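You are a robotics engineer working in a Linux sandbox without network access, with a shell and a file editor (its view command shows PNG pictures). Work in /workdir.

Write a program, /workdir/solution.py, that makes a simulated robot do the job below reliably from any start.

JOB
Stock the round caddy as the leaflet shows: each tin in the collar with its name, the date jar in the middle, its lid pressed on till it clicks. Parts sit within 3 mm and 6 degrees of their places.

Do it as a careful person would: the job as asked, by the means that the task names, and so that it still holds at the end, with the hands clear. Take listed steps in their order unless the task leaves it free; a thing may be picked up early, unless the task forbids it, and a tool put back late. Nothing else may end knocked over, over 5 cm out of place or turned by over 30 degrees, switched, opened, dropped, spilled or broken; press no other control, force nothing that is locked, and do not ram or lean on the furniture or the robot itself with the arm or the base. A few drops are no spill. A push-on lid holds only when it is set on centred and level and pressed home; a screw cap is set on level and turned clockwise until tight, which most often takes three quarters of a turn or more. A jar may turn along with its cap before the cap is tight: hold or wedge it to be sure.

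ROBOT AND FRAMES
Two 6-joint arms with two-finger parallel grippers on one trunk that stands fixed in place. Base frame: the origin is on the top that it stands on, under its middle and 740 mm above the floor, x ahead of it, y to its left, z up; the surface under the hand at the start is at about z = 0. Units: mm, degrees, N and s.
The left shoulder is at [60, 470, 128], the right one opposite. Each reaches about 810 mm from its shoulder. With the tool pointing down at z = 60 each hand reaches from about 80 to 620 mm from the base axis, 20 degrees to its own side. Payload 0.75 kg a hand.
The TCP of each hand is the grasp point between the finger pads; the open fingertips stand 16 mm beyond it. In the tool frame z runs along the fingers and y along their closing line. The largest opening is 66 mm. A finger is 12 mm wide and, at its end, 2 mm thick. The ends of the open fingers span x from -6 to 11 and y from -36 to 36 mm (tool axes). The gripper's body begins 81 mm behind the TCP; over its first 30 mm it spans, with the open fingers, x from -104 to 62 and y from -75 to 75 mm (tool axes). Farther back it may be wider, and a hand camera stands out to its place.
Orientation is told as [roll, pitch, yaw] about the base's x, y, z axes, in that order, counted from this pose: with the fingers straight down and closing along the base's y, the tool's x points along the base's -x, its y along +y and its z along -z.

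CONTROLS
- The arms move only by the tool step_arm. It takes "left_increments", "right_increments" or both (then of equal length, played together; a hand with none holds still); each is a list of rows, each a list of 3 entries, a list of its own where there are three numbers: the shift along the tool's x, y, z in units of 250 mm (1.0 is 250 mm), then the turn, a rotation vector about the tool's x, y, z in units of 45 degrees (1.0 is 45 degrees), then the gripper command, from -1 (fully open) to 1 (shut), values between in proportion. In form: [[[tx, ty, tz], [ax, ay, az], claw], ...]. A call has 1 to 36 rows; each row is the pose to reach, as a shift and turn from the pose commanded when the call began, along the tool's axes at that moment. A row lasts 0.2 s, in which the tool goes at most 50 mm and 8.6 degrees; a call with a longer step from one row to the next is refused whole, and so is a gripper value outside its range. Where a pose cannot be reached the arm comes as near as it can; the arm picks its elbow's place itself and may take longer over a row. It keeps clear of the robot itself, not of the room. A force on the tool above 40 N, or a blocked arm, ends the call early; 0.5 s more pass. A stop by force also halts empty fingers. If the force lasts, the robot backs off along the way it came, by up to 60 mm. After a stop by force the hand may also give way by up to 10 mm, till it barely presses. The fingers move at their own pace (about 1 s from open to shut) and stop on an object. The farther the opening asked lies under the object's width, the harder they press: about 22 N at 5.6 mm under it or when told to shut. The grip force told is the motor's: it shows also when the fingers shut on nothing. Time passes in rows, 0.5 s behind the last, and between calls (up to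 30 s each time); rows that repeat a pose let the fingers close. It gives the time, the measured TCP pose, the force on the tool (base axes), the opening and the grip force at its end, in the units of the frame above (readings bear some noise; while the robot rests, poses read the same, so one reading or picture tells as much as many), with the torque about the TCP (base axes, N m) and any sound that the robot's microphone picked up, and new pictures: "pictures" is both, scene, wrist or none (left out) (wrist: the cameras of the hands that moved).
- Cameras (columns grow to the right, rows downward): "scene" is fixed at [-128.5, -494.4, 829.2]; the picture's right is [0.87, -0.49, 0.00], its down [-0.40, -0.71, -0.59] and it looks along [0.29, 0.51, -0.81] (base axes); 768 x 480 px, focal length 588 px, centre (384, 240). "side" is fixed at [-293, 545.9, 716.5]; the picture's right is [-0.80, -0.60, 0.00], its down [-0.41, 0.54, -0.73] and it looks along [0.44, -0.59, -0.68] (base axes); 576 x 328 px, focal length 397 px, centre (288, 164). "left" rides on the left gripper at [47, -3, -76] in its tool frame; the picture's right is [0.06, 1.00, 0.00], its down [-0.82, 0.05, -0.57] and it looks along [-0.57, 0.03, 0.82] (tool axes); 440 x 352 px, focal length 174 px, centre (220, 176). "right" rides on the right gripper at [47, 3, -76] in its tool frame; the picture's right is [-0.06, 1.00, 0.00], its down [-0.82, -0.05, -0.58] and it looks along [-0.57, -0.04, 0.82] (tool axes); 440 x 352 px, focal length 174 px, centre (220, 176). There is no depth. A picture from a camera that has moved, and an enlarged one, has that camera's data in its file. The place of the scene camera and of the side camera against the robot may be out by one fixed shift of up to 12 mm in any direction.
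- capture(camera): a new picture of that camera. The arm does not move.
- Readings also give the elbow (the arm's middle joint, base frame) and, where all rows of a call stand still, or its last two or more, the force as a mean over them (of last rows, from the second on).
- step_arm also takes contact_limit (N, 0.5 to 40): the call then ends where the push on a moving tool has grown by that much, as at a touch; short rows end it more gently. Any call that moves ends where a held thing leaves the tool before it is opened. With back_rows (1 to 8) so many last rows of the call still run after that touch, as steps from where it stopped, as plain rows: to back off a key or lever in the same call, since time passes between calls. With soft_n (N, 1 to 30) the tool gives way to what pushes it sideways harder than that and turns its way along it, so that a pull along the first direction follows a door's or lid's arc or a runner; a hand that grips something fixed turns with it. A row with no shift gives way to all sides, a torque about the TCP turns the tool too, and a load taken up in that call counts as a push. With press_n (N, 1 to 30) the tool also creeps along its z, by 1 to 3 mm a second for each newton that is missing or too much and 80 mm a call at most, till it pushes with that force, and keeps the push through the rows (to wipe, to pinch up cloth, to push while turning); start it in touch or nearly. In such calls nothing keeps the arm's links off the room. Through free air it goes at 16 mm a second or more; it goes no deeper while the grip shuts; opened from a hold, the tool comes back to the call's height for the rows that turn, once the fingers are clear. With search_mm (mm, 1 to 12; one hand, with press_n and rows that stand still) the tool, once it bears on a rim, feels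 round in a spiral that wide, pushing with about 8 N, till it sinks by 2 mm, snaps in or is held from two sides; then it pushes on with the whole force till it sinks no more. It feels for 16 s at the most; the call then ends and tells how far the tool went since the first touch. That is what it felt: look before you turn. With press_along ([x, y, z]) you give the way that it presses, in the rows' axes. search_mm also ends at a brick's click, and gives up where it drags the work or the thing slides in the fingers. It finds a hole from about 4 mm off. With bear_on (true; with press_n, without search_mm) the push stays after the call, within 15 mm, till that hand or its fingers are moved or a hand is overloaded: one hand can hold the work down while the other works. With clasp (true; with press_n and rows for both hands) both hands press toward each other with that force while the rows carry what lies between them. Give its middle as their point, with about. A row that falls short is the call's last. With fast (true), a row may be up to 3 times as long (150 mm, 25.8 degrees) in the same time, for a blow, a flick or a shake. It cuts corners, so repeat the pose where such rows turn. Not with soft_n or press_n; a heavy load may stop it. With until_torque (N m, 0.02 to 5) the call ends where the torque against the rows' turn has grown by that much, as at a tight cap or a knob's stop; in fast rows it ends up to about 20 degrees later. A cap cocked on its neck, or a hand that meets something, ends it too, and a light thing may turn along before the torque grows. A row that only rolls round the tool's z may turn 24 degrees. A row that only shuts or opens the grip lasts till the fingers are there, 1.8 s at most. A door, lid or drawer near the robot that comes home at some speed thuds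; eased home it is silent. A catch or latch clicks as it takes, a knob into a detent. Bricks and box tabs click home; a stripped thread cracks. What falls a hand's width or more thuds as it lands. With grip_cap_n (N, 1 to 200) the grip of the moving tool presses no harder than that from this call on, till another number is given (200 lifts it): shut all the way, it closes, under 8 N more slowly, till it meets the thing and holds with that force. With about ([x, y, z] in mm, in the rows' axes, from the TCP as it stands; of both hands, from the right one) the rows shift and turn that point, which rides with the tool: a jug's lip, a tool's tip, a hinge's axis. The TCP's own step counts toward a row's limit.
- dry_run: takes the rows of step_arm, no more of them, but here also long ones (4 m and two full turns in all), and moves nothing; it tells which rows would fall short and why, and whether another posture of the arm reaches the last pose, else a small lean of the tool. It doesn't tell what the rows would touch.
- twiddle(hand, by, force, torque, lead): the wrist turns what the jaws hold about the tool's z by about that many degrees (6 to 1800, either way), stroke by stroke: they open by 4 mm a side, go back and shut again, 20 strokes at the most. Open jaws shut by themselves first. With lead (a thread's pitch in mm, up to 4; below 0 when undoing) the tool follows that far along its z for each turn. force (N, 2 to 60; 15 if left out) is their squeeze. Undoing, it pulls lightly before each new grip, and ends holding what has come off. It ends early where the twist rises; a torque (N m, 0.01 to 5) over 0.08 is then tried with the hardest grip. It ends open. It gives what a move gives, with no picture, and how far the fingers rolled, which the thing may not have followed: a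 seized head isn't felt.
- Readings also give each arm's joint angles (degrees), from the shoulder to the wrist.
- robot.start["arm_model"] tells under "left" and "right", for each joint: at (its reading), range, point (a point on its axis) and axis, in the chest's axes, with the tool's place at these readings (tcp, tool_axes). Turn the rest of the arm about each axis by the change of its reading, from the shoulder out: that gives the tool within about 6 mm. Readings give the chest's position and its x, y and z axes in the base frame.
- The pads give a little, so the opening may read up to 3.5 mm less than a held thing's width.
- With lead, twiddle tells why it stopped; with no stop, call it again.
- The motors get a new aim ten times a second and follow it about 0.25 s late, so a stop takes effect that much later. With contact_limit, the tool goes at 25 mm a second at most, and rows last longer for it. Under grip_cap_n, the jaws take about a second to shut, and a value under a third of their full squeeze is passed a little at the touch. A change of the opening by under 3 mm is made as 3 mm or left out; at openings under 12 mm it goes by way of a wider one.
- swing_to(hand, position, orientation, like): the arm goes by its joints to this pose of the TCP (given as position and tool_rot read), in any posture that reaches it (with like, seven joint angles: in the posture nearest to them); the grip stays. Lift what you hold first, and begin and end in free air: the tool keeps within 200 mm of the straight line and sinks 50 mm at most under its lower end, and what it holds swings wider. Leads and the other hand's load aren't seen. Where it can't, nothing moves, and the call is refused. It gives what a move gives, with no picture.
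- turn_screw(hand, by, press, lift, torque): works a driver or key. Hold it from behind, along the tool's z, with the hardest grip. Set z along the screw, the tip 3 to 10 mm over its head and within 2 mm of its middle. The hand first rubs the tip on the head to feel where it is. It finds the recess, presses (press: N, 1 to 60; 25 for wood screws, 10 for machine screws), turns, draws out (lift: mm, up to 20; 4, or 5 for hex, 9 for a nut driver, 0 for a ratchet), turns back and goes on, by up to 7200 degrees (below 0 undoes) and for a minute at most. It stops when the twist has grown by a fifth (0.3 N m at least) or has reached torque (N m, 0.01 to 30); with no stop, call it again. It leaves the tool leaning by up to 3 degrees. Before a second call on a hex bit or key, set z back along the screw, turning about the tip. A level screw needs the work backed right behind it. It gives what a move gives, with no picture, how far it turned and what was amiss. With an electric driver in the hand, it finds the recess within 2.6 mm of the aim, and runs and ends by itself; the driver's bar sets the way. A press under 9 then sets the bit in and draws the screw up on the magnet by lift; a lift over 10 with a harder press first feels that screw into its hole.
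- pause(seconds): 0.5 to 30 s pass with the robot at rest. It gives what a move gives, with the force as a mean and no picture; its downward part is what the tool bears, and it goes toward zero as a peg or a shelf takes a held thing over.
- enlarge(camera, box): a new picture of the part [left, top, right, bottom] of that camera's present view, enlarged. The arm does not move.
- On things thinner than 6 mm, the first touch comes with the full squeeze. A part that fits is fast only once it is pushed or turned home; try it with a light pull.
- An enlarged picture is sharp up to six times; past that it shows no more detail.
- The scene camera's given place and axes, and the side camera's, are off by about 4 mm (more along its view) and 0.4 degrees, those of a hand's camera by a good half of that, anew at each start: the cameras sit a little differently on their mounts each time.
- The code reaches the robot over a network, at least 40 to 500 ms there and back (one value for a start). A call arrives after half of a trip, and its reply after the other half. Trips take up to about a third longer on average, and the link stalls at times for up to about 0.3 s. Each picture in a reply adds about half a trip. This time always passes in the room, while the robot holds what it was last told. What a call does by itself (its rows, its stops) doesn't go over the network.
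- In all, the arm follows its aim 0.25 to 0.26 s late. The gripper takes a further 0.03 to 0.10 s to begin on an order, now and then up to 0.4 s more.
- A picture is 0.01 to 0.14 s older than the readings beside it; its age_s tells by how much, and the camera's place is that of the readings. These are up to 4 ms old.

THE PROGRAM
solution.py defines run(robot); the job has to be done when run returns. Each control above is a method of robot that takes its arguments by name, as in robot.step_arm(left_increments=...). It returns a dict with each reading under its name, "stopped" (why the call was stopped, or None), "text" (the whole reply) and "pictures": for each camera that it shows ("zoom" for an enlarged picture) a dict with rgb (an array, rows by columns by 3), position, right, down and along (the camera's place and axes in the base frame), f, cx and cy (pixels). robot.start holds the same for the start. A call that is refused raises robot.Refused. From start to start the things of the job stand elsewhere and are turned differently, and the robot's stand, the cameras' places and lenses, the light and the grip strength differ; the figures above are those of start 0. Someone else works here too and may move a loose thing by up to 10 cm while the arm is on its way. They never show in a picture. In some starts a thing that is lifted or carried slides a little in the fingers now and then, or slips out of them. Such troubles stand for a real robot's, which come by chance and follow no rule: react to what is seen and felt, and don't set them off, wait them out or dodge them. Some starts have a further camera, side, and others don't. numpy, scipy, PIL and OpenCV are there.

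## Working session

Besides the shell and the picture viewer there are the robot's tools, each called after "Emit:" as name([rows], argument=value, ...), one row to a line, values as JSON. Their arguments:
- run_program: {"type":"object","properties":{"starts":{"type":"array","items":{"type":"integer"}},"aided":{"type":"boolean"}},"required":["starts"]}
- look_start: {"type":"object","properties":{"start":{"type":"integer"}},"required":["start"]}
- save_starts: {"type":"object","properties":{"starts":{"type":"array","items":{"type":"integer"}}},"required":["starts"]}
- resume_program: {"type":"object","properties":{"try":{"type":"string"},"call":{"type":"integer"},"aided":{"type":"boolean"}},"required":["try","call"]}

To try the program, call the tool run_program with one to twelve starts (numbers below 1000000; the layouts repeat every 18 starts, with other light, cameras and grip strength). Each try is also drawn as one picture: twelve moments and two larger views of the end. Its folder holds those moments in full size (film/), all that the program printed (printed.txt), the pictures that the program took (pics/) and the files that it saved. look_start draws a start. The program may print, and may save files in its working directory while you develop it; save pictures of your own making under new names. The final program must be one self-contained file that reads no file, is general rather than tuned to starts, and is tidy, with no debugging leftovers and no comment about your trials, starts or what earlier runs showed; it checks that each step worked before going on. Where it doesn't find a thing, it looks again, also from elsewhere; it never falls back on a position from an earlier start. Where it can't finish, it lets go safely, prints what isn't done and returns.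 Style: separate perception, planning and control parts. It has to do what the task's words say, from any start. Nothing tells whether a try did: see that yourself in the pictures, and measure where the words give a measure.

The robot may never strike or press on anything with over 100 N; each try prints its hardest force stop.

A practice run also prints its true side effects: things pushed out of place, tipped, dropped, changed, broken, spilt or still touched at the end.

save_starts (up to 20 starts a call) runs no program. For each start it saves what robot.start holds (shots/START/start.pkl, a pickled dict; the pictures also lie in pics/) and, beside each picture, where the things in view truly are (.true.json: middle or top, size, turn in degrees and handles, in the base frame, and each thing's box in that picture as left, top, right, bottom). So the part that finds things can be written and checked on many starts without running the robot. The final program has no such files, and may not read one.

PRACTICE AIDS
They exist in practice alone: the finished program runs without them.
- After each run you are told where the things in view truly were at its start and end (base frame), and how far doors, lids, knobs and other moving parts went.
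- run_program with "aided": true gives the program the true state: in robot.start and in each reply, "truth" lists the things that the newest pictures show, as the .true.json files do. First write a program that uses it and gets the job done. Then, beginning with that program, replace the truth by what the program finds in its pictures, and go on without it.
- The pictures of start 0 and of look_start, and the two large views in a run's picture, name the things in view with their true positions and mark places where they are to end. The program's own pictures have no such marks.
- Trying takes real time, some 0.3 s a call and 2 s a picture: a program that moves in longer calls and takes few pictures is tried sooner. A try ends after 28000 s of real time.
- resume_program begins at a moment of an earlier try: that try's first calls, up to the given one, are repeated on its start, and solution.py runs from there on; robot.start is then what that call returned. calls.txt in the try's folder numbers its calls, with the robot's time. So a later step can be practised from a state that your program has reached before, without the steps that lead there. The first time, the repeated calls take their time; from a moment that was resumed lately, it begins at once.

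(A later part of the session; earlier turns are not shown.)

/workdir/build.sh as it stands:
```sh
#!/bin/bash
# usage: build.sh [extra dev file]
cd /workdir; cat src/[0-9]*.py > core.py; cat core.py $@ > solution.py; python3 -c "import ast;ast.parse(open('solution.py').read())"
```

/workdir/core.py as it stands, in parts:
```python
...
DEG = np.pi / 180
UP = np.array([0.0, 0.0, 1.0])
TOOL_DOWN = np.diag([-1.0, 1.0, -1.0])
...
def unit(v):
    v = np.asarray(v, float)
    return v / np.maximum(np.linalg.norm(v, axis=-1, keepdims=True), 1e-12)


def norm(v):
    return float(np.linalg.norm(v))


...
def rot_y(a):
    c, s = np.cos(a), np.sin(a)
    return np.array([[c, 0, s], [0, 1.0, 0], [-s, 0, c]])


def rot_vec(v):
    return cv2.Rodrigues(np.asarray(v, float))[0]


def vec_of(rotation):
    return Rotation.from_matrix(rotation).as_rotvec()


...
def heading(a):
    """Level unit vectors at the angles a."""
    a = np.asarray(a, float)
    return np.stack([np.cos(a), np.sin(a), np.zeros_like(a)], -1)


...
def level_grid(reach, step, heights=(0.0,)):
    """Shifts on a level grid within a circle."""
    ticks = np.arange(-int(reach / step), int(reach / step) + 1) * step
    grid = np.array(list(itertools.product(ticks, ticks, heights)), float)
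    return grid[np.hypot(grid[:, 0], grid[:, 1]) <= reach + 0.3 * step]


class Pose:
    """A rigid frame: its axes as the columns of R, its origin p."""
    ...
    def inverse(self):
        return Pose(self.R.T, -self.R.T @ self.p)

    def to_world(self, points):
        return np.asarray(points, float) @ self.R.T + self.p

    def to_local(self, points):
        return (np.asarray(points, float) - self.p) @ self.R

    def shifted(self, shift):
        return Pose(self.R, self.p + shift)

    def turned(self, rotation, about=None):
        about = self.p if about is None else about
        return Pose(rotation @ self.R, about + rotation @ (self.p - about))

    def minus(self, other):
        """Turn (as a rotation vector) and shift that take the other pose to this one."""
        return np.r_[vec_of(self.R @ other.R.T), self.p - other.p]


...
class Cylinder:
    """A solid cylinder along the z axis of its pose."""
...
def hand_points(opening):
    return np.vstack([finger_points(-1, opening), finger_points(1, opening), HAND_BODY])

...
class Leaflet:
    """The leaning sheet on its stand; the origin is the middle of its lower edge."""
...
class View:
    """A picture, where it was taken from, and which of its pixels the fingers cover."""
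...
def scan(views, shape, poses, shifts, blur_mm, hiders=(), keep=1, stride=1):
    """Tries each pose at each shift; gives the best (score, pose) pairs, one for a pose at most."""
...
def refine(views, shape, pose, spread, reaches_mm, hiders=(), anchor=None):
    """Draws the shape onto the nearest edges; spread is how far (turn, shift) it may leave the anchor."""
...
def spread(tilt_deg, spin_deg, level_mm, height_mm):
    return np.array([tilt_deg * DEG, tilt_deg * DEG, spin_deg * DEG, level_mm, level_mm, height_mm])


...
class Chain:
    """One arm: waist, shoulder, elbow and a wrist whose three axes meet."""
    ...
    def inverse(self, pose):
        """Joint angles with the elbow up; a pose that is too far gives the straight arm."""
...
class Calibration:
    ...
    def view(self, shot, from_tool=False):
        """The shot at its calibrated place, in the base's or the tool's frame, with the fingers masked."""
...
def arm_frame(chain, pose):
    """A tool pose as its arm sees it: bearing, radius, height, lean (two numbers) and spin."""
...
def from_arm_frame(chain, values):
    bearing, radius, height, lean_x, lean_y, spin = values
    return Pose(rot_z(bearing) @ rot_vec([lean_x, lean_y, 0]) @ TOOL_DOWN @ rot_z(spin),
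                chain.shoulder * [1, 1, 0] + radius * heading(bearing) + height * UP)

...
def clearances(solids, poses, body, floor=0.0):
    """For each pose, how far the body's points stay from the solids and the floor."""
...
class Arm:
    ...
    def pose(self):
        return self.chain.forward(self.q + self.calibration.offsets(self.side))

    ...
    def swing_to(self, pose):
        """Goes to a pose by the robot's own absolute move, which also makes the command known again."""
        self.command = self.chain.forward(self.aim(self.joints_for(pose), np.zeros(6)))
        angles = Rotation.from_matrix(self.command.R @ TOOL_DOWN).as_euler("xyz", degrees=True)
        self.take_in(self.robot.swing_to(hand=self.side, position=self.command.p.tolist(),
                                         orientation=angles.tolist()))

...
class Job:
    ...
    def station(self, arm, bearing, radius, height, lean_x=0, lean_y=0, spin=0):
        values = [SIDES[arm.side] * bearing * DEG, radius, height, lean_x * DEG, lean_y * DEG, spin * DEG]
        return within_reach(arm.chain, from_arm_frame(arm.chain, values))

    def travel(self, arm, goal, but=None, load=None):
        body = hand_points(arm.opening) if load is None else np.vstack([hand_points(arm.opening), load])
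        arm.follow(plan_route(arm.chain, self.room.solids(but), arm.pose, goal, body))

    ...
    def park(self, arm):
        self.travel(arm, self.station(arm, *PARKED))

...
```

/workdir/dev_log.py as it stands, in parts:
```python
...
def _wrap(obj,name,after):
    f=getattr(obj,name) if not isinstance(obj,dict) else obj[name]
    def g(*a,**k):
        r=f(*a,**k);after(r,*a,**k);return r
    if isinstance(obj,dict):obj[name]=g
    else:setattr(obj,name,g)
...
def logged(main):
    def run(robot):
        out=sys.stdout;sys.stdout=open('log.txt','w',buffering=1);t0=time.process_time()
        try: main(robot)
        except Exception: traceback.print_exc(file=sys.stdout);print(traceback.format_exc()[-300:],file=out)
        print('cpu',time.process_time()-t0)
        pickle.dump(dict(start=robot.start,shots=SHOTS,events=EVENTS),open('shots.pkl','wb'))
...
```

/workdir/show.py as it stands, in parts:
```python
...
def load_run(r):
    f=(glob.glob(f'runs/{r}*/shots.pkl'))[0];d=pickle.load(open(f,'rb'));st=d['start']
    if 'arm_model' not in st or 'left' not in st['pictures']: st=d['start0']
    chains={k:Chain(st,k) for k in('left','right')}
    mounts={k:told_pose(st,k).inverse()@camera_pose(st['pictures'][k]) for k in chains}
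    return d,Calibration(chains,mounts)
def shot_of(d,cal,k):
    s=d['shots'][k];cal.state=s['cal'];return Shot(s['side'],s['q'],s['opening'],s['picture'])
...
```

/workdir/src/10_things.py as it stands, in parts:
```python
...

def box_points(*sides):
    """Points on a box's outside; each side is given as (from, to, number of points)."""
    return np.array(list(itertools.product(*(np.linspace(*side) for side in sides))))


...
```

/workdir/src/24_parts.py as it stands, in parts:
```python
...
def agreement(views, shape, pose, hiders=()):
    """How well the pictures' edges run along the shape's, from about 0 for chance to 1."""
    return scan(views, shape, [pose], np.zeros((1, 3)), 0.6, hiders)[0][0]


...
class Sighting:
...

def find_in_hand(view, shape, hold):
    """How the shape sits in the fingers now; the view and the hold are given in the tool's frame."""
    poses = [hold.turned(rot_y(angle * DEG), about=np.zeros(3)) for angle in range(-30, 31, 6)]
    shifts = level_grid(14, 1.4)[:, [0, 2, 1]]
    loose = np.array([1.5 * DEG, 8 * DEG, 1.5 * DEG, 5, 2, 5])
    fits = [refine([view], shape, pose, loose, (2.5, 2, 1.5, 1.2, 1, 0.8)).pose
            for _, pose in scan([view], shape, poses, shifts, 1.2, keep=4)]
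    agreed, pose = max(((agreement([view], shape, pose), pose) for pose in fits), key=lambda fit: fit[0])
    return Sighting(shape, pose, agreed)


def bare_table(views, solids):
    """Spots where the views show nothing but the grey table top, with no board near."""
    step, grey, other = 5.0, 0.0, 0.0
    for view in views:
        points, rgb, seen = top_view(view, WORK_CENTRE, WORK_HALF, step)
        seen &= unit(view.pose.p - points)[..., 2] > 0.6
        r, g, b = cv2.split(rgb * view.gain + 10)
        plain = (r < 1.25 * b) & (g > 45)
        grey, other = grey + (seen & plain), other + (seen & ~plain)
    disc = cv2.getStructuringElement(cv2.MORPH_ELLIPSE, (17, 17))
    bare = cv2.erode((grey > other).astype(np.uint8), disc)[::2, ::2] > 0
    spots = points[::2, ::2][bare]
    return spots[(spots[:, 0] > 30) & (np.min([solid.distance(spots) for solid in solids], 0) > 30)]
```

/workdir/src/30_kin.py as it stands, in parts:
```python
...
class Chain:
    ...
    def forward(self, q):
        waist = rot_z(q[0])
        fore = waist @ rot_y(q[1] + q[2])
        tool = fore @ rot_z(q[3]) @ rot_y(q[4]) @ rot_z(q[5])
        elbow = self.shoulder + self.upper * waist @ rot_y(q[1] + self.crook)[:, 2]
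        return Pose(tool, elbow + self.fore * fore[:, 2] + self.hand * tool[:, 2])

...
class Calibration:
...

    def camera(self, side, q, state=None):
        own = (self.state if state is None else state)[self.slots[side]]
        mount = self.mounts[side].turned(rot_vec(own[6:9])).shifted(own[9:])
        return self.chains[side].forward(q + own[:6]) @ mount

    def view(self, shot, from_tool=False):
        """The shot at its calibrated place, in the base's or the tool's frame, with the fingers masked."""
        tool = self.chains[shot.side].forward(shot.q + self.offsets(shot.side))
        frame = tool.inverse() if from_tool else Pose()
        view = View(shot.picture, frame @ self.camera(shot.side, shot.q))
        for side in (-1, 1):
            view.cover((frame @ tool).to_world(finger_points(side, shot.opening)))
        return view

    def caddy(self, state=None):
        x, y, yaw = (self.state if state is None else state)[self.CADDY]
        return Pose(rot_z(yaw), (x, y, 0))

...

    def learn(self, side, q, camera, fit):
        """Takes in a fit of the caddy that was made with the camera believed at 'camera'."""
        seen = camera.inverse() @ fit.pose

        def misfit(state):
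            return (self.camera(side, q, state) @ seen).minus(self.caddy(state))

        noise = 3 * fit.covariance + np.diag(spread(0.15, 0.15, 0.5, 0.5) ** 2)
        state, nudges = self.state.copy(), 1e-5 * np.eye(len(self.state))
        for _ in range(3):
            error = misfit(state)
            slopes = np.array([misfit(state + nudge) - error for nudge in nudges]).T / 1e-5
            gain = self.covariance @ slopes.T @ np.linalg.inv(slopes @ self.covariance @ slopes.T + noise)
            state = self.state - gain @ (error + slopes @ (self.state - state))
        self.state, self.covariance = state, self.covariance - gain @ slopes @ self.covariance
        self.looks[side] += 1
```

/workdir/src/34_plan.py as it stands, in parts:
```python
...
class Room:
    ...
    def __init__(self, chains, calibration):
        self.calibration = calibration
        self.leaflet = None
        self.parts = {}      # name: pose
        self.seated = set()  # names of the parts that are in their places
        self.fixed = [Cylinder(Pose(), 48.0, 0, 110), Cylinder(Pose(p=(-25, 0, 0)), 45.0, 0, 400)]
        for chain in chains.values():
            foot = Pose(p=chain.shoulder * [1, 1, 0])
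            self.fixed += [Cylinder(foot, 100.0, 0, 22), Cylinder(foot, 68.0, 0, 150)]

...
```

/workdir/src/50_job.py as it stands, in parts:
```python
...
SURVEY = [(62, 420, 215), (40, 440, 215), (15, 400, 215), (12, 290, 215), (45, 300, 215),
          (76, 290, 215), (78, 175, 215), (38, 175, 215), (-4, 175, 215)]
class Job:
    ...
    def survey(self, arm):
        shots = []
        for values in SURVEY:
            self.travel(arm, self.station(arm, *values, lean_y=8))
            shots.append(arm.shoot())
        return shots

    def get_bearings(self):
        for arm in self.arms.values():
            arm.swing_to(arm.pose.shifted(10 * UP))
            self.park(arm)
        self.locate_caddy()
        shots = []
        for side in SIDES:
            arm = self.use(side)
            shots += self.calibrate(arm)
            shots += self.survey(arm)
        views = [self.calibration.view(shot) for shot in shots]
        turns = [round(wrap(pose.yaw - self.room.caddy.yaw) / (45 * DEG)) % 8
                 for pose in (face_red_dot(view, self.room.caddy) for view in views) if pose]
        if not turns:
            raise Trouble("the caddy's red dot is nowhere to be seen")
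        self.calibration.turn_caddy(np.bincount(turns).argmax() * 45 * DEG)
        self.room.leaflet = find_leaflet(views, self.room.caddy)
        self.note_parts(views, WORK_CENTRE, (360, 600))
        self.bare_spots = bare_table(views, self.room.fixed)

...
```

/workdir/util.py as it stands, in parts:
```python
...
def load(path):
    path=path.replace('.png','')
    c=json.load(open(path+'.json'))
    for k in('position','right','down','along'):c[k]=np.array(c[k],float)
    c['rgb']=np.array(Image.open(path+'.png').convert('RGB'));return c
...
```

View /workdir/runs/010_start18/film.png

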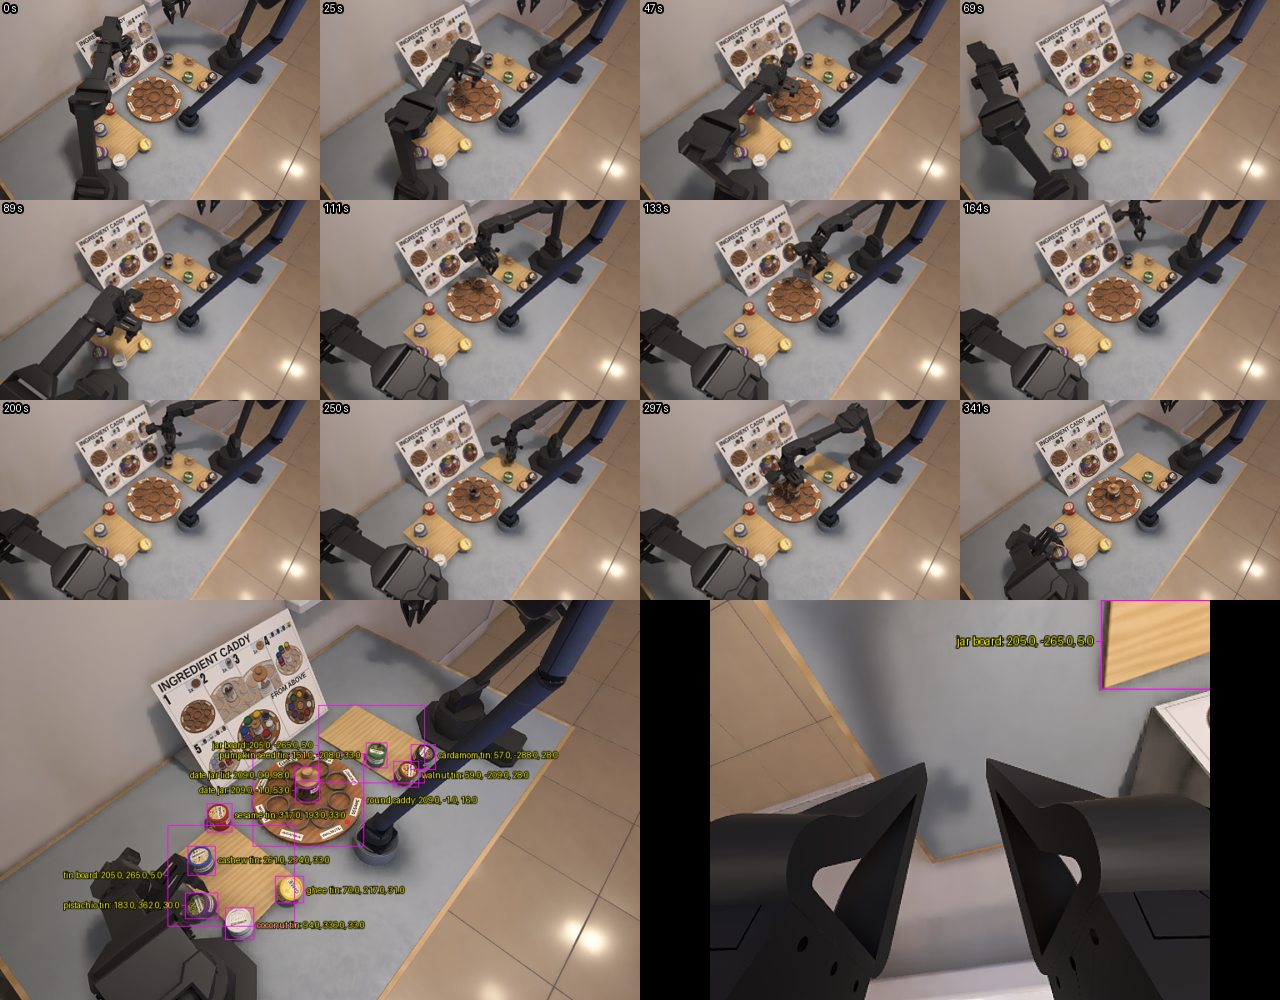

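```bash
cd /workdir && cat > dev_b.py <<'EOF'
def run(robot):
    st=robot.start;print(list(st.keys())[-6:]);print(st['left_joint angles'])
    r=robot.dry_run(left_increments=[[[0,0,k*5/250],[0,0,0],-1] for k in range(1,9)]);print(r['text'][:600])
    for k in range(4):
        r=robot.step_arm(left_increments=[[[0,0,j*3/250],[0,0,0],-1] for j in range(1,4)],pictures='both' if k==3 else 'none')
        print(r['left_position'],r['left_force'],r['left_ft_torque'],r['left_joint angles'],[l for l in r['text'].split('\n') if not l.startswith(('left_','right','chest','clock','truth'))])
    robot.enlarge(camera='scene',box=[100,260,360,470])
    if 'side' in r['pictures']: robot.capture(camera='side')
EOF
./build.sh dev_b.py
```

```text
(no output)
```

Emit:
resume_program(try="010_start18", call=127)

```text
start 18: the program ran to its end; ended at 345 s after 6 calls; force stops 0; side effects: none; picture: runs/011_start18/film.png
truly, at the start (base frame, mm): round caddy middle [209.0, -1.0, 16.0], turned -89.0 degrees; walnut tin middle [59.0, -209.0, 28.0], turned -58.0 degrees; sesame tin middle [317.0, 193.0, 33.0], turned -33.0 degrees; coconut tin middle [94.0, 336.0, 33.0], turned -124.0 degrees; cardamom tin middle [57.0, -288.0, 28.0], turned 98.0 degrees; ghee tin middle [70.0, 217.0, 31.0], turned -13.0 degrees; pumpkin seed tin middle [151.0, -208.0, 33.0], turned -156.0 degrees; cashew tin middle [261.0, 294.0, 33.0], turned 72.0 degrees; pistachio tin middle [183.0, 362.0, 30.0], turned -23.0 degrees; date jar middle [301.0, -224.0, 43.0], turned -113.0 degrees; date jar lid middle [226.0, -324.0, 28.0], turned 32.0 degrees; leaflet middle [480.0, -75.0, 133.0], turned -92.0 degrees; tin board middle [205.0, 265.0, 5.0], turned -90.0 degrees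; jar board middle [205.0, -265.0, 5.0], turned -90.0 degrees
truly, at the end (base frame, mm): round caddy middle [209.0, -1.0, 16.0], turned -89.0 degrees; walnut tin middle [59.0, -209.0, 28.0], turned -58.0 degrees; sesame tin middle [317.0, 193.0, 33.0], turned -33.0 degrees; coconut tin middle [94.0, 336.0, 33.0], turned -124.0 degrees; cardamom tin middle [57.0, -288.0, 28.0], turned 98.0 degrees; ghee tin middle [70.0, 217.0, 31.0], turned -13.0 degrees; pumpkin seed tin middle [151.0, -208.0, 33.0], turned -156.0 degrees; cashew tin middle [261.0, 294.0, 33.0], turned 72.0 degrees; pistachio tin middle [183.0, 362.0, 30.0], turned -23.0 degrees; date jar middle [209.0, -1.0, 53.0], turned -84.0 degrees; date jar lid middle [209.0, 0.0, 98.0], turned 70.0 degrees; tin board middle [205.0, 265.0, 5.0], turned -90.0 degrees; jar board middle [205.0, -265.0, 5.0], turned -90.0 degrees
['right_elbow', "left joints allow a turn about the tool's z of", 'chest position', 'chest axes', 'pictures', 'arm_model']
[2.9, -24.8, 0.0, 150.3, 28.5, 68.5, -9.4]
left hand would fall short: row 5, 6, 7, 8 (row 5: the arm would meet the robot's body; short by 7.0 mm and 0.0 degrees; no clear posture reaches the last pose from here; it does with the tool turned by [-11.0, 10.0, -2.0] degrees about the base axes)
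[193.9, 371.1, 70.3] [1.0, 2.3, 8.4] [0.05, 0.35, -0.21] [4.0, -24.1, 0.0, 151.0, 29.2, 66.2, -9.4] ["left joints allow a turn about the tool's z of: [90.0, 0.0]"]
[191.9, 367.0, 63.1] [0.5, 1.2, 9.2] [0.0, 0.32, -0.16] [5.4, -23.2, 0.0, 152.1, 30.1, 64.0, -9.5] ["left joints allow a turn about the tool's z of: [80.0, 0.0]"]
[191.6, 367.0, 62.8] [0.6, 0.7, 9.4] [0.02, 0.32, -0.19] [5.4, -23.2, 0.0, 152.2, 30.2, 63.9, -9.5] ["left hand out of reach, approached as far as the arm can: row 1 (row 1: the arm would meet the robot's body; short by 3.0 mm and 0.0 degrees)", "left joints allow a turn about the tool's z of: [80.0, 0.0]"]
[191.4, 367.0, 62.6] [0.0, 1.3, 9.2] [0.01, 0.3, -0.19] [5.4, -23.2, 0.0, 152.2, 30.2, 63.9, -9.5] ["left hand out of reach, approached as far as the arm can: row 1 (row 1: the arm would meet the robot's body; short by 3.0 mm and 0.0 degrees)", "left joints allow a turn about the tool's z of: [80.0, 0.0]"]
```

```bash
cd /workdir && cat > dev_b.py <<'EOF'
import pickle,re,sys
def run(robot):
    sys.stdout=open('log.txt','w',buffering=1)
    job=Job(robot);rng=np.random.default_rng(int(abs(robot.start['left_position'][0]*10)));out=[]
    for a in job.arms.values(): a.swing_to(a.pose.shifted(10*UP));job.park(a)
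    arm=job.arms['left'];ch=arm.chain
    def probe(poses,kind):
        steps=[arm.command.inverse()@p for p in poses]
        rows=[[(s.p/250).tolist(),(vec_of(s.R)/(45*DEG)).tolist(),-1] for s in steps]
        try: t=robot.dry_run(left_increments=rows)['text']
        except robot.Refused as e: t='REFUSED '+str(e)
        out.append((kind,[(p.R,p.p) for p in poses],t));print(kind,t[:160])
    job.travel(arm,job.station(arm,40,300,150))
    for k in range(90):
        z=rng.uniform(30,130);l=rng.uniform(0,1)*50*DEG*(k%4>0);d=rng.uniform(0,2*np.pi);sp=rng.uniform(-160,160)*DEG;b=-rng.uniform(0,85)*DEG
        end=np.array([b,300,z,l*np.cos(d),l*np.sin(d),sp]);a0=arm_frame(ch,arm.command)
        probe([from_arm_frame(ch,a0+(end-a0)*s) for s in(.25,.5,.75,1)]+[from_arm_frame(ch,end-[0,6*j,0,0,0,0]) for j in range(3,35)],'base')
    for k in range(50):
        z=rng.uniform(30,230);l=rng.uniform(0,1)*30*DEG*(k%3>0);d=rng.uniform(0,2*np.pi);sp=rng.uniform(-160,160)*DEG;way=heading(rng.uniform(-20,100)*DEG)
        def at(r):
            v=arm_frame(ch,Pose(TOOL_DOWN,r*way+z*UP));v[3:]=l*np.cos(d),l*np.sin(d),sp;return v
        end=at(230);a0=arm_frame(ch,arm.command)
        probe([from_arm_frame(ch,a0+(end-a0)*s) for s in(.25,.5,.75,1)]+[from_arm_frame(ch,at(230-6*j)) for j in range(3,35)],'pole')
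    pickle.dump((robot.start,out),open('guard.pkl','wb'))
EOF
./build.sh dev_b.py
```

```text
(no output)
```

Emit:
run_program(starts=[18,19,20], aided=true)

```text
start 18: the program ran to its end; ended at 47 s after 146 calls; force stops 0; side effects: none; picture: runs/012_start18/film.png
truly, at the start (base frame, mm): round caddy middle [209.0, -1.0, 16.0], turned -89.0 degrees; walnut tin middle [59.0, -209.0, 28.0], turned -58.0 degrees; sesame tin middle [317.0, 193.0, 33.0], turned -33.0 degrees; coconut tin middle [94.0, 336.0, 33.0], turned -124.0 degrees; cardamom tin middle [57.0, -288.0, 28.0], turned 98.0 degrees; ghee tin middle [70.0, 217.0, 31.0], turned -13.0 degrees; pumpkin seed tin middle [151.0, -208.0, 33.0], turned -156.0 degrees; cashew tin middle [261.0, 294.0, 33.0], turned 72.0 degrees; pistachio tin middle [183.0, 362.0, 30.0], turned -23.0 degrees; date jar middle [301.0, -224.0, 43.0], turned -113.0 degrees; date jar lid middle [226.0, -324.0, 28.0], turned 32.0 degrees; leaflet middle [480.0, -75.0, 133.0], turned -92.0 degrees; tin board middle [205.0, 265.0, 5.0], turned -90.0 degrees; jar board middle [205.0, -265.0, 5.0], turned -90.0 degrees
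truly, at the end (base frame, mm): round caddy middle [209.0, -1.0, 16.0], turned -89.0 degrees; walnut tin middle [59.0, -209.0, 28.0], turned -58.0 degrees; sesame tin middle [317.0, 193.0, 33.0], turned -33.0 degrees; coconut tin middle [94.0, 336.0, 33.0], turned -124.0 degrees; cardamom tin middle [57.0, -288.0, 28.0], turned 98.0 degrees; ghee tin middle [70.0, 217.0, 31.0], turned -13.0 degrees; pumpkin seed tin middle [151.0, -208.0, 33.0], turned -156.0 degrees; cashew tin middle [261.0, 294.0, 33.0], turned 72.0 degrees; pistachio tin middle [183.0, 362.0, 30.0], turned -23.0 degrees; date jar middle [301.0, -224.0, 43.0], turned -113.0 degrees; date jar lid middle [226.0, -324.0, 28.0], turned 32.0 degrees; tin board middle [205.0, 265.0, 5.0], turned -90.0 degrees; jar board middle [205.0, -265.0, 5.0], turned -90.0 degrees; leaflet middle [480.0, -75.0, 133.0], turned -92.0 degrees

start 19: the program ran to its end; ended at 33 s after 145 calls; force stops 0; side effects: none; picture: runs/012_start19/film.png
truly, at the start (base frame, mm): round caddy middle [352.0, 48.0, 16.0], turned -90.0 degrees; walnut tin middle [213.0, -177.0, 29.0], turned -118.0 degrees; sesame tin middle [372.0, 230.0, 33.0], turned 92.0 degrees; coconut tin middle [222.0, 442.0, 23.0], turned 179.0 degrees; cardamom tin middle [256.0, -313.0, 31.0], turned -50.0 degrees; ghee tin middle [287.0, 257.0, 33.0], turned -8.0 degrees; pumpkin seed tin middle [384.0, -139.0, 33.0], turned 76.0 degrees; cashew tin middle [356.0, 370.0, 33.0], turned -97.0 degrees; pistachio tin middle [445.0, 363.0, 33.0], turned 47.0 degrees; date jar middle [477.0, -227.0, 43.0], turned -83.0 degrees; date jar lid middle [366.0, -253.0, 28.0], turned 15.0 degrees; jar board middle [354.0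, -216.0, 5.0], turned -89.0 degrees; tin board middle [344.0, 305.0, 5.0], turned -87.0 degrees; leaflet middle [642.0, 37.0, 133.0], turned -91.0 degrees
truly, at the end (base frame, mm): round caddy middle [352.0, 48.0, 16.0], turned -90.0 degrees; walnut tin middle [213.0, -177.0, 29.0], turned -118.0 degrees; sesame tin middle [372.0, 230.0, 33.0], turned 92.0 degrees; coconut tin middle [222.0, 442.0, 23.0], turned 179.0 degrees; cardamom tin middle [256.0, -313.0, 31.0], turned -50.0 degrees; ghee tin middle [287.0, 257.0, 33.0], turned -8.0 degrees; pumpkin seed tin middle [384.0, -139.0, 33.0], turned 76.0 degrees; cashew tin middle [356.0, 370.0, 33.0], turned -97.0 degrees; pistachio tin middle [445.0, 363.0, 33.0], turned 47.0 degrees; date jar middle [477.0, -227.0, 43.0], turned -83.0 degrees; date jar lid middle [366.0, -253.0, 28.0], turned 15.0 degrees; tin board middle [344.0, 305.0, 5.0], turned -87.0 degrees; jar board middle [354.0, -216.0, 5.0], turned -89.0 degrees; leaflet middle [642.0, 37.0, 133.0], turned -91.0 degrees

start 20: the program ran to its end; ended at 98 s after 145 calls; force stops 0; side effects: none; picture: runs/012_start20/film.png
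truly, at the start (base frame, mm): round caddy middle [305.0, 100.0, 16.0], turned -90.0 degrees; walnut tin middle [191.0, -68.0, 30.0], turned 86.0 degrees; sesame tin middle [359.0, 319.0, 33.0], turned 11.0 degrees; coconut tin middle [211.0, 433.0, 33.0], turned 26.0 degrees; cardamom tin middle [258.0, -306.0, 23.0], turned -151.0 degrees; ghee tin middle [250.0, 331.0, 33.0], turned 85.0 degrees; pumpkin seed tin middle [262.0, -85.0, 33.0], turned 170.0 degrees; cashew tin middle [410.0, 432.0, 33.0], turned -109.0 degrees; pistachio tin middle [319.0, 405.0, 33.0], turned -84.0 degrees; date jar middle [429.0, -100.0, 43.0], turned 100.0 degrees; date jar lid middle [376.0, -204.0, 28.0], turned 162.0 degrees; jar board middle [305.0, -165.0, 5.0], turned -90.0 degrees; leaflet middle [586.0, 52.0, 133.0], turned -90.0 degrees; tin board middle [315.0, 380.0, 5.0], turned -78.0 degrees
truly, at the end (base frame, mm): round caddy middle [305.0, 100.0, 16.0], turned -90.0 degrees; walnut tin middle [191.0, -68.0, 30.0], turned 86.0 degrees; sesame tin middle [359.0, 319.0, 33.0], turned 11.0 degrees; coconut tin middle [211.0, 433.0, 33.0], turned 26.0 degrees; cardamom tin middle [258.0, -306.0, 23.0], turned -151.0 degrees; ghee tin middle [250.0, 331.0, 33.0], turned 85.0 degrees; pumpkin seed tin middle [262.0, -85.0, 33.0], turned 170.0 degrees; cashew tin middle [410.0, 432.0, 33.0], turned -109.0 degrees; pistachio tin middle [319.0, 405.0, 33.0], turned -84.0 degrees; date jar middle [429.0, -100.0, 43.0], turned 100.0 degrees; date jar lid middle [376.0, -204.0, 28.0], turned 162.0 degrees; tin board middle [315.0, 380.0, 5.0], turned -78.0 degrees; leaflet middle [586.0, 52.0, 133.0], turned -90.0 degrees; jar board middle [305.0, -165.0, 5.0], turned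 -90.0 degrees
```

```bash
cd /workdir && cat runs/012_*/log.txt | sed 's/row [0-9, ]*(row [0-9]*//; s/short by.*//' | sort | uniq -c | sort -rn | head; cat > t_guard.py <<'EOF'
from sv import *
import glob,re
B={'base':[],'pole':[]};G={'base':[],'pole':[]}
for f in glob.glob('runs/012_*/guard.pkl'):
    st,out=pickle.load(open(f,'rb'));ch=Chain(st,'left')
    for kind,poses,t in out:
        if t.startswith('REF'):continue
        m=re.search(r"\(row (\d+): ([^;]*);",t);P=[Pose(*p) for p in poses]
        k=int(m.group(1))-1 if m else len(P)
        if k<=4:continue
        G[kind]+=P[4:k]
        if m and 'body' in m.group(2):B[kind].append(P[k])
if __name__=='__main__':
    print({k:len(v) for k,v in B.items()})
    H=hand_points(66)
    for kind,c in(('base',ch.shoulder),('pole',np.zeros(3))):
        rows=[]
        for p in B[kind]:
            w=p.to_world(H);r=np.hypot(*(w-c)[:,:2].T);j=r.argmin();q=ch.inverse(p)/DEG
            rows.append([np.hypot(*(p.p-c)[:2]),p.p[2],r[j],w[j,2],*H[j],q[1],q[2],q[4],norm(p.p-ch.hand*p.axis-c)])
        rows=np.array(rows);np.set_printoptions(precision=0,suppress=True,linewidth=200)
        print(kind,'r z | rmin z_at point | q1 q2 q4 wrist');print(rows[np.argsort(-rows[:,2])][::max(1,len(rows)//28)])
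EOF
python3 t_guard.py
```

```text
    215 base left hand would fall short: : the arm would meet the robot's body; 
    111 pole left hand would fall short: : the arm would meet the robot's body; 
     27 base every row is in reach
     22 pole every row is in reach
     16 base left hand would fall short: row 4, 5, 6, 7, 8, 9, 10, 11, 12, 13, 14, 15, 16, 17, 18, 19, 20, 21, 22, 23, 24, 25, 26, 27, 28, 29, 30, 31, 32, 33, 34, 35, 36 (ro
      5 pole left hand would fall short: row 4, 5, 6, 7, 8, 9, 10, 11, 12, 13, 14, 15, 16, 17, 18, 19, 20, 21, 22, 23, 24, 25, 26, 27, 28, 29, 30, 31, 32, 33, 34, 35, 36 (ro
      2 pole left hand would fall short: : joint 6 at its end (1 is at 
      2 base left hand would fall short: : the arm would meet the robot's body;
      2 base left hand would fall short: : the arm would meet the robot's b
      1 pole left hand would fall short: : the arm would meet the robot's body;
{'base': 221, 'pole': 112}
base r z | rmin z_at point | q1 q2 q4 wrist
[[ 144.   33.  116.   33.    7.   35.   16.    8.  135.   81.  285.]
 [ 144.   52.  106.   58.   -4.  -35.   16.    1.  139.   81.  265.]
 [ 126.   86.  102.   85.    7.  -35.   16.  -10.  138.   87.  270.]
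 [ 138.   70.   99.   73.    7.   35.   16.   -9.  139.   82.  265.]
 [ 144.   48.   94.  182. -110.  -28.  -88.   -1.  143.   77.  246.]
 [ 186.   34.   93.  221.  -45.  -45. -200.  -24.  157.   44.  176.]
 [ 174.   43.   89.  166.   45.  -45. -155.  -20.  158.   57.  174.]
 [ 168.   63.   87.  127.    8.  -75.  -70.  -32.  152.   55.  202.]
 [ 162.   58.   85.  128.  -35.  -75.  -70.  -28.  151.   57.  208.]
 [ 162.   49.   84.  244.   45.   45. -200.  -31.  155.   52.  190.]
 [ 150.   47.   83.  244.   45.   45. -200.  -32.  156.   54.  185.]
 [ 126.   99.   82.  174.   62.  -17.  -63.  -24.  144.   83.  241.]
 [ 108.   94.   80.  103.   -4.   35.   16.   -5.  138.   95.  274.]
 [ 180.   42.   78.  223.   45.  -45. -200.  -30.  157.   43.  177.]
 [ 138.   51.   76.  143.   62.  -17.  -92.  -33.  156.   58.  185.]
 [ 138.   68.   75.  160.   62.  -17.  -92.  -36.  153.   63.  196.]
 [ 120.   68.   73.  192. -110.   28.  -88.  -15.  144.   79.  242.]
 [ 150.   79.   71.  149.   30.  -75.  -70.  -34.  150.   64.  213.]
 [ 204.   48.   70.  207.   45.   45. -200.  -34.  163.   31.  147.]
 [ 150.   85.   67.  155.  -35.   75.  -70.  -35.  149.   66.  217.]
 [ 132.   98.   65.  297.   45.   45. -200.  -42.  150.   71.  212.]
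 [ 132.  102.   60.  181.   30.  -75.  -70.  -32.  147.   79.  230.]
 [  96.  102.   58.  111.   -4.   35.   16.  -13.  141.   94.  255.]
 [ 174.   69.   56.  236.  -45.   45. -200.  -38.  159.   54.  166.]
 [ 114.   90.   51.  182.   62.  -17.  -92.  -45.  153.   72.  198.]
 [ 114.   82.   47.  190. -110.  -28.  -88.  -27.  148.   79.  223.]
 [ 174.   97.   39.  258.  -45.   45. -200.  -51.  166.   66.  131.]
 [ 168.   80.   31.  239.  -45.  -45. -200.  -51.  161.   48.  157.]
 [ 144.   87.   22.  200.  -90.   28. -140.  -50.  157.   61.  176.]
 [ 114.  117.   21.  169.  -35.   75.  -70.  -47.  155.   89.  187.]
 [ 102.  107.   17.  298.   45.  -45. -200.  -59.  156.   80.  185.]
 [  96.  128.   11.  182.   30.  -75.  -70.  -62.  152.   83.  206.]]
pole r z | rmin z_at point | q1 q2 q4 wrist
[[  86.   50.   38.  143.   30.  -75.  -70.   33.   78.   74.  283.]
 [  56.   74.   25.  145.   31.  -56.  -56.   23.   90.   67.  289.]
 [  56.   43.   22.  165.  -45.  -45. -110.   20.  102.   59.  256.]
 [  68.   90.   19.  251.  -90.   28. -140.   31.   76.   96.  291.]
 [  92.   50.   17.  120.    8.  -75.  -70.   16.  104.   60.  266.]
 [  92.   51.   16.  121.  -13.  -75.  -70.   14.  106.   59.  267.]
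 [  92.   37.   14.  107.  -35.  -75.  -70.   14.  111.   55.  252.]
 [  50.  211.   13.  331.  -45.   45. -110.    5.   88.   76.  416.]
 [  92.   58.   11.  118.  -13.  -75.  -70.   17.  101.   69.  265.]
 [  80.   67.   11.  138.    8.  -75.  -70.   15.  102.   62.  279.]
 [  74.   76.   10.  132.   31.  -56.  -56.   26.   82.   72.  286.]
 [  80.  141.    9.  281.  -70.    9. -140.   14.   89.   78.  350.]
 [  74.   81.    9.  151.    8.  -75.  -70.   14.  100.   66.  290.]
 [  50.  178.    9.  318.  -50.   -9. -140.   10.   89.   72.  374.]
 [ 110.   93.    9.  277.   45.   45. -200.   16.   97.   82.  293.]
 [  92.   84.    8.  225.   45.  -45. -155.   36.   66.   90.  277.]
 [  26.  185.    8.  169.    7.  -33.   16.   18.   74.   88.  385.]
 [  68.  168.    8.  368.   45.  -45. -200.   10.   88.   81.  374.]
 [  50.  113.    7.  139.  -17.   50.  -26.   16.   91.   73.  317.]
 [  62.  142.    6.  208.  -35.  -38.  -70.   11.   94.   66.  339.]
 [  68.  156.    6.  296.  -70.   -9. -140.   22.   73.   85.  362.]
 [  26.  135.    5.  184.  -20.  -35.  -36.   18.   88.   73.  333.]
 [  80.  100.    5.  170.  -13.  -75.  -70.   11.  101.   68.  311.]
 [  26.  211.    4.  278.    8.    0.  -70.   27.   56.  103.  406.]
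 [  98.   67.    3.  116.   30.  -75.  -70.   20.   96.   79.  266.]
 [  26.  221.    2.  296.  -13.   38.  -70.   11.   78.   83.  419.]
 [  38.  157.    2.  174.   15.  -34.  -16.   19.   78.   84.  359.]
 [  38.  159.    1.  154.    7.  -33.   16.    6.   97.   61.  363.]]
```

```bash
cd /workdir && cat > t_guard2.py <<'EOF'
from t_guard import *
H=hand_points(66);foot=Pose(p=ch.shoulder*[1,1,0])
for cyl in ([(118,35),(104,100),(95,250)],[(114,40),(104,95),(92,230)],[(116,38),(100,110),(90,245)],[(116,36),(106,90),(94,130),(86,250)]):
    S=[Cylinder(foot,r,0,z) for r,z in cyl];b=clearances(S,B['base'],H,-100);g=clearances(S,G['base'],H,-100)
    print(cyl,np.sort(b)[::-1][:8],np.percentile(b,[50,10]),(g<0).mean())
S=[Cylinder(Pose(),48,0,110),Cylinder(Pose(p=(-25,0,0)),45,0,400)];print(np.sort(clearances(S,B['pole'],H,-100))[::-1][:12])
EOF
python3 t_guard2.py; python3 - <<'EOF'
from show import *
# where do the finger edges lie, in the tool frame?
d,cal=load_run('010')
for side,ks in(('left',range(5,14)),('right',range(19,28))):
    vs=[cal.view(shot_of(d,cal,k),True) for k in ks]
    im=np.median([v.rgb.sum(2) for v in vs],0);v=vs[0]
    out=[]
    for row in (160,175,190,210,230,250,280):
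        e=[]
        for sd in(-1,1):
            cols=np.arange(220,220+sd*140,sd);g=-np.diff(cv2.GaussianBlur(np.log(im+20),(0,0),.7)[row,cols]);j=g.argmax();w=g[j-2:j+3].clip(0)
            c=(w*(cols[j-2:j+3]+sd*.5)).sum()/w.sum()
            ray=v.pose.R@np.r_[(np.array([c,row])-v.centre)/v.focal,1];t=(sd*33-v.pose.p[1])/ray[1];e.append(v.pose.p+t*ray)
        out.append(np.r_[e[0][[0,2]],e[1][[0,2]]])
    print(side);print(np.array(out))
EOF
```

```text
[(118, 35), (104, 100), (95, 250)] [8.32 7.51 6.3  5.71 4.99 4.6  4.42 4.3 ] [-20.44 -60.99] 0.22965551672491263
[(114, 40), (104, 95), (92, 230)] [8.32 7.51 7.42 6.72 6.5  5.04 4.99 4.88] [-17.43 -54.32] 0.20203028790148111
[(116, 38), (100, 110), (90, 245)] [12.32 11.51  9.16  8.99  6.88  6.26  6.02  5.58] [-15.58 -55.99] 0.19970044932601097
[(116, 36), (106, 90), (94, 130), (86, 250)] [8.16 6.32 5.74 5.51 5.42 5.07 5.03 4.78] [-13.55 -54.64] 0.18422366450324512
[ -0.9   -2.12  -8.49 -10.83 -12.6  -12.82 -12.85 -13.08 -13.62 -15.77 -15.92 -16.48]
left
[[ -2.63   4.82  -3.28  12.73]
 [ -4.49  -6.78   2.03 -10.47]
 [ -6.01 -16.54  -7.47 -10.04]
 [ -7.67 -27.31  -9.5  -21.74]
 [ -9.06 -36.12 -11.22 -31.37]
 [-10.23 -43.48 -12.79 -39.37]
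 [-11.6  -52.53 -14.42 -49.41]]
right
[[  0.28  12.16  -3.97  12.54]
 [  5.23 -10.05  -5.78  -0.03]
 [ -3.78  -9.84  -7.48 -10.25]
 [ -5.9  -20.99  15.36 -45.26]
 [ -7.51 -30.33 -10.38 -31.26]
 [ -8.9  -38.15 -11.62 -38.99]
 [-10.75 -47.7  -12.9  -48.58]]
```

```bash
cd /workdir && python3 - <<'EOF'
s=open('src/34_plan.py').read()
s=s.replace("self.fixed += [Cylinder(foot, 100.0, 0, 22), Cylinder(foot, 68.0, 0, 150)]","self.fixed += [Cylinder(foot, radius, 0, high) for radius, high in ((114, 36), (104, 95), (95, 250))]")
s=s.replace("        self.fixed = [Cylinder(Pose(), 48.0, 0, 110), Cylinder(Pose(p=(-25, 0, 0)), 45.0, 0, 400)]","        # The pole and the arms' feet, with the berth that the robot gives them.\n        self.fixed = [Cylinder(Pose(), 48.0, 0, 110), Cylinder(Pose(p=(-25, 0, 0)), 45.0, 0, 400)]")
open('src/34_plan.py','w').write(s)

s=open('src/10_things.py').read()
s=s.replace('''def box_points''','''class FingerGap:
    """The two fingers' inner edges as the hand's camera sees them, in the tool frame."""
    signed = False

    def __init__(self, opening):
        edge = np.linspace([-3.8, opening / 2, 10.0], [-11.0, opening / 2, -40.0], 30)
        self.points = np.vstack([edge, edge * [1, -1, 1]])
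        self.tangents = np.tile(unit(edge[-1] - edge[0]), (60, 1))

    def edges(self, eye):
        return self.points, self.tangents


def box_points''')
open('src/10_things.py','w').write(s)

s=open('src/30_kin.py').read()
a=s.index('    def camera(self');b=s.index('    def view(self')
s=s[:a]+'''    def mount(self, side, state=None):
        own = (self.state if state is None else state)[self.slots[side]]
        return self.mounts[side].turned(rot_vec(own[6:9])).shifted(own[9:])

    def camera(self, side, q, state=None):
        offsets = (self.state if state is None else state)[self.slots[side]][:6]
        return self.chains[side].forward(q + offsets) @ self.mount(side, state)

'''+s[b:]
a=s.index('    def learn(self')
s=s[:a]+'''    def update(self, misfit, noise):
        state, nudges = self.state.copy(), 1e-5 * np.eye(len(self.state))
        for _ in range(3):
            error = misfit(state)
            slopes = np.array([misfit(state + nudge) - error for nudge in nudges]).T / 1e-5
            gain = self.covariance @ slopes.T @ np.linalg.inv(slopes @ self.covariance @ slopes.T + noise)
            state = self.state - gain @ (error + slopes @ (self.state - state))
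        self.state, self.covariance = state, self.covariance - gain @ slopes @ self.covariance

    def learn(self, side, q, camera, fit):
        """Takes in a fit of the caddy that was made with the camera believed at 'camera'."""
        seen = camera.inverse() @ fit.pose
        self.update(lambda state: (self.camera(side, q, state) @ seen).minus(self.caddy(state)),
                    3 * fit.covariance + np.diag(spread(0.15, 0.15, 0.5, 0.5) ** 2))
        self.looks[side] += 1

    def learn_fingers(self, shots):
        """Takes in where one hand's shots show the middle between its fingers."""
        side, mount = shots[0].side, self.mount(shots[0].side)
        fit = refine([View(shot.picture, mount) for shot in shots], FingerGap(shots[0].opening), Pose(),
                     np.r_[[1 * DEG] * 3, 2, 3, 2], (5, 3, 2, 1.2, 0.8))
        if fit.support > 0.5:
            seen = mount.to_local(fit.pose.p)
            self.update(lambda state: self.mount(side, state).to_world(seen)[1:2], np.eye(1) * 0.25 ** 2)
        return fit
'''
open('src/30_kin.py','w').write(s)

s=open('src/24_parts.py').read()
a=s.index('def find_in_hand');b=s.index('def bare_table')
s=s[:a]+'''def find_in_hand(view, shape, hold):
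    """How the shape sits in the fingers, in the tool's frame: as before, unless it is seen to have slid."""
    reaches = (2.5, 2, 1.5, 1.2, 1, 0.8)
    pose = refine([view], shape, hold, np.array([0.4 * DEG, 0.4 * DEG, 0.1 * DEG, 1, 1, 0.7]), reaches).pose
    kept = Sighting(shape, pose, agreement([view], shape, pose))
    turns = [hold.turned(rot_y(angle * DEG), about=np.zeros(3)) for angle in range(-30, 31, 6)]
    fits = [refine([view], shape, pose, np.array([1 * DEG, 4 * DEG, 0.5 * DEG, 5, 1, 5]), reaches).pose
            for _, pose in scan([view], shape, turns, level_grid(14, 1.4)[:, [0, 2, 1]], 1.2, keep=4)]
    slid = max((Sighting(shape, pose, agreement([view], shape, pose)) for pose in fits), key=lambda s: s.agreement)
    return slid if slid.agreement > kept.agreement + 0.05 else kept


'''+s[b:]
open('src/24_parts.py','w').write(s)

s=open('src/50_job.py').read()
s=s.replace('''            shots += self.survey(arm)
''','''            shots += self.survey(arm)
            self.calibration.learn_fingers(shots[-len(SURVEY):])
''')
open('src/50_job.py','w').write(s)
EOF
cat >> dev_log.py <<'EOF'
def _fing(r,cal,shots):print('   fingers',shots[0].side,'%.2f'%r.support,r.pose.p,vec_of(r.pose.R)/DEG)
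_wrap(Calibration,'learn_fingers',_fing)
class Counted:
    def __init__(s,robot,n=0):s.__dict__.update(_r=robot,n=n)
    def __getattr__(s,k):
        v=getattr(s._r,k)
        if not callable(v) or k=='Refused':return v
        def f(*a,**kw):
            s.n+=1;r=v(*a,**kw)
            extra=[l for l in r.get('text','').split('\n') if l and not l.startswith(('left_','right_','chest','clock','truth','left joints','right joints'))]
            if extra and k!='dry_run':print('      TEXT',s.n,[e[:200] for e in extra])
            return r
        return f
def _plain(o):
    if isinstance(o,Pose):return ('Pose',o.R,o.p)
    if isinstance(o,dict):return {k:_plain(v) for k,v in o.items()}
    return o
def _rich(o):
    if isinstance(o,tuple) and len(o)==3 and isinstance(o[0],str):return Pose(o[1],o[2])
    if isinstance(o,dict):return {k:_rich(v) for k,v in o.items()}
    return o
def snapshot(job,tag):
    c=job.calibration;r=job.room
    d=dict(start0=getattr(job,'start0',job.robot.start),cal=(c.state,c.covariance,c.looks),parts=r.parts,seated=r.seated,leaf=r.leaflet and r.leaflet.pose,spots=job.bare_spots,busy=job.busy,
      arms={s:dict(terms=a.lag.terms,cov=a.lag.covariance,claw=a.claw,command=a.command,q=a.q,opening=a.opening) for s,a in job.arms.items()})
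    pickle.dump(_plain(d),open(f'snap{job.robot.n}.pkl','wb'));print('== call',job.robot.n,tag)
def restore(robot,folder,n):
    d=_rich(pickle.load(open(f'/workdir/runs/{folder}/snap{n}.pkl','rb')));robot.n=n;now=robot.start
    robot.__dict__['start']=d['start0'];job=Job(robot);c=job.calibration;r=job.room
    c.state,c.covariance,c.looks=d['cal'];r.parts=d['parts'];r.seated=d['seated'];r.leaflet=d['leaf'] and Leaflet(d['leaf']);job.bare_spots=d['spots'];job.busy=d['busy']
    for s,a in job.arms.items():
        e=d['arms'][s];a.lag.terms=e['terms'];a.lag.covariance=e['cov'];a.claw=e['claw'];a.command=e['command'];a.q=e['q'];a.opening=e['opening']
    return job
_stock=Job.stock
def _stock2(job,name):snapshot(job,name);return _stock(job,name)
Job.stock=_stock2
EOF
sed -i 's/        try: main(robot)/        robot=Counted(robot)\n        try: main(robot)/' dev_log.py
./build.sh dev_log.py dev_a.py; python3 - <<'EOF'
from show import *
d,cal=load_run('010')
for ks in (range(5,14),range(19,28)):
    sh=[shot_of(d,cal,k) for k in ks];cal.state=d['shots'][30]['cal'];cal.covariance*=.2
    f=cal.learn_fingers(sh);print(f.support,f.pose.p,vec_of(f.pose.R)/DEG)
    f=cal.learn_fingers(sh);print(f.support,f.pose.p,vec_of(f.pose.R)/DEG)
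EOF
```

```text
0.9356826083912715 [ 0.87 -0.72 -0.15] [-0.31  1.51  0.07]
0.935595426324822 [ 0.88 -0.06 -0.15] [-0.32  1.53  0.04]
0.8989338789178692 [ 1.48 -0.94 -0.25] [ 0.47  1.06 -0.  ]
0.8978085125418543 [ 1.49 -0.26 -0.24] [ 0.47  1.09 -0.03]
```

Emit:
run_program(starts=[18], aided=true)

```text
start 18: the program ran to its end; ended at 202 s after 68 calls; force stops 0; side effects: none; picture: runs/013_start18/film.png
truly, at the start (base frame, mm): round caddy middle [209.0, -1.0, 16.0], turned -89.0 degrees; walnut tin middle [59.0, -209.0, 28.0], turned -58.0 degrees; sesame tin middle [317.0, 193.0, 33.0], turned -33.0 degrees; coconut tin middle [94.0, 336.0, 33.0], turned -124.0 degrees; cardamom tin middle [57.0, -288.0, 28.0], turned 98.0 degrees; ghee tin middle [70.0, 217.0, 31.0], turned -13.0 degrees; pumpkin seed tin middle [151.0, -208.0, 33.0], turned -156.0 degrees; cashew tin middle [261.0, 294.0, 33.0], turned 72.0 degrees; pistachio tin middle [183.0, 362.0, 30.0], turned -23.0 degrees; date jar middle [301.0, -224.0, 43.0], turned -113.0 degrees; date jar lid middle [226.0, -324.0, 28.0], turned 32.0 degrees; leaflet middle [480.0, -75.0, 133.0], turned -92.0 degrees; tin board middle [205.0, 265.0, 5.0], turned -90.0 degrees; jar board middle [205.0, -265.0, 5.0], turned -90.0 degrees
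truly, at the end (base frame, mm): round caddy middle [209.0, -1.0, 16.0], turned -89.0 degrees; walnut tin middle [59.0, -209.0, 28.0], turned -58.0 degrees; sesame tin middle [317.0, 193.0, 33.0], turned -33.0 degrees; coconut tin middle [94.0, 336.0, 33.0], turned -124.0 degrees; cardamom tin middle [57.0, -288.0, 28.0], turned 98.0 degrees; ghee tin middle [70.0, 217.0, 31.0], turned -13.0 degrees; pumpkin seed tin middle [151.0, -208.0, 33.0], turned -156.0 degrees; cashew tin middle [261.0, 294.0, 33.0], turned 72.0 degrees; pistachio tin middle [183.0, 362.0, 30.0], turned -23.0 degrees; date jar middle [233.0, -230.0, 43.0], turned -114.0 degrees; date jar lid middle [226.0, -324.0, 28.0], turned 32.0 degrees; jar board middle [205.0, -265.0, 5.0], turned -90.0 degrees; leaflet middle [480.0, -75.0, 133.0], turned -92.0 degrees; tin board middle [205.0, 265.0, 5.0], turned -90.0 degrees
~~~^^^^^^^^^^
  File "solution.py", line 1501, in stock
    arm, move, hold = self.pick_up(name)
                      ~~~~~~~~~~~~^^^^^^
  File "solution.py", line 1424, in pick_up
    raise Trouble(f"the {name} is not before the fingers")
<run_path>.Trouble: the date jar is not before the fingers
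```

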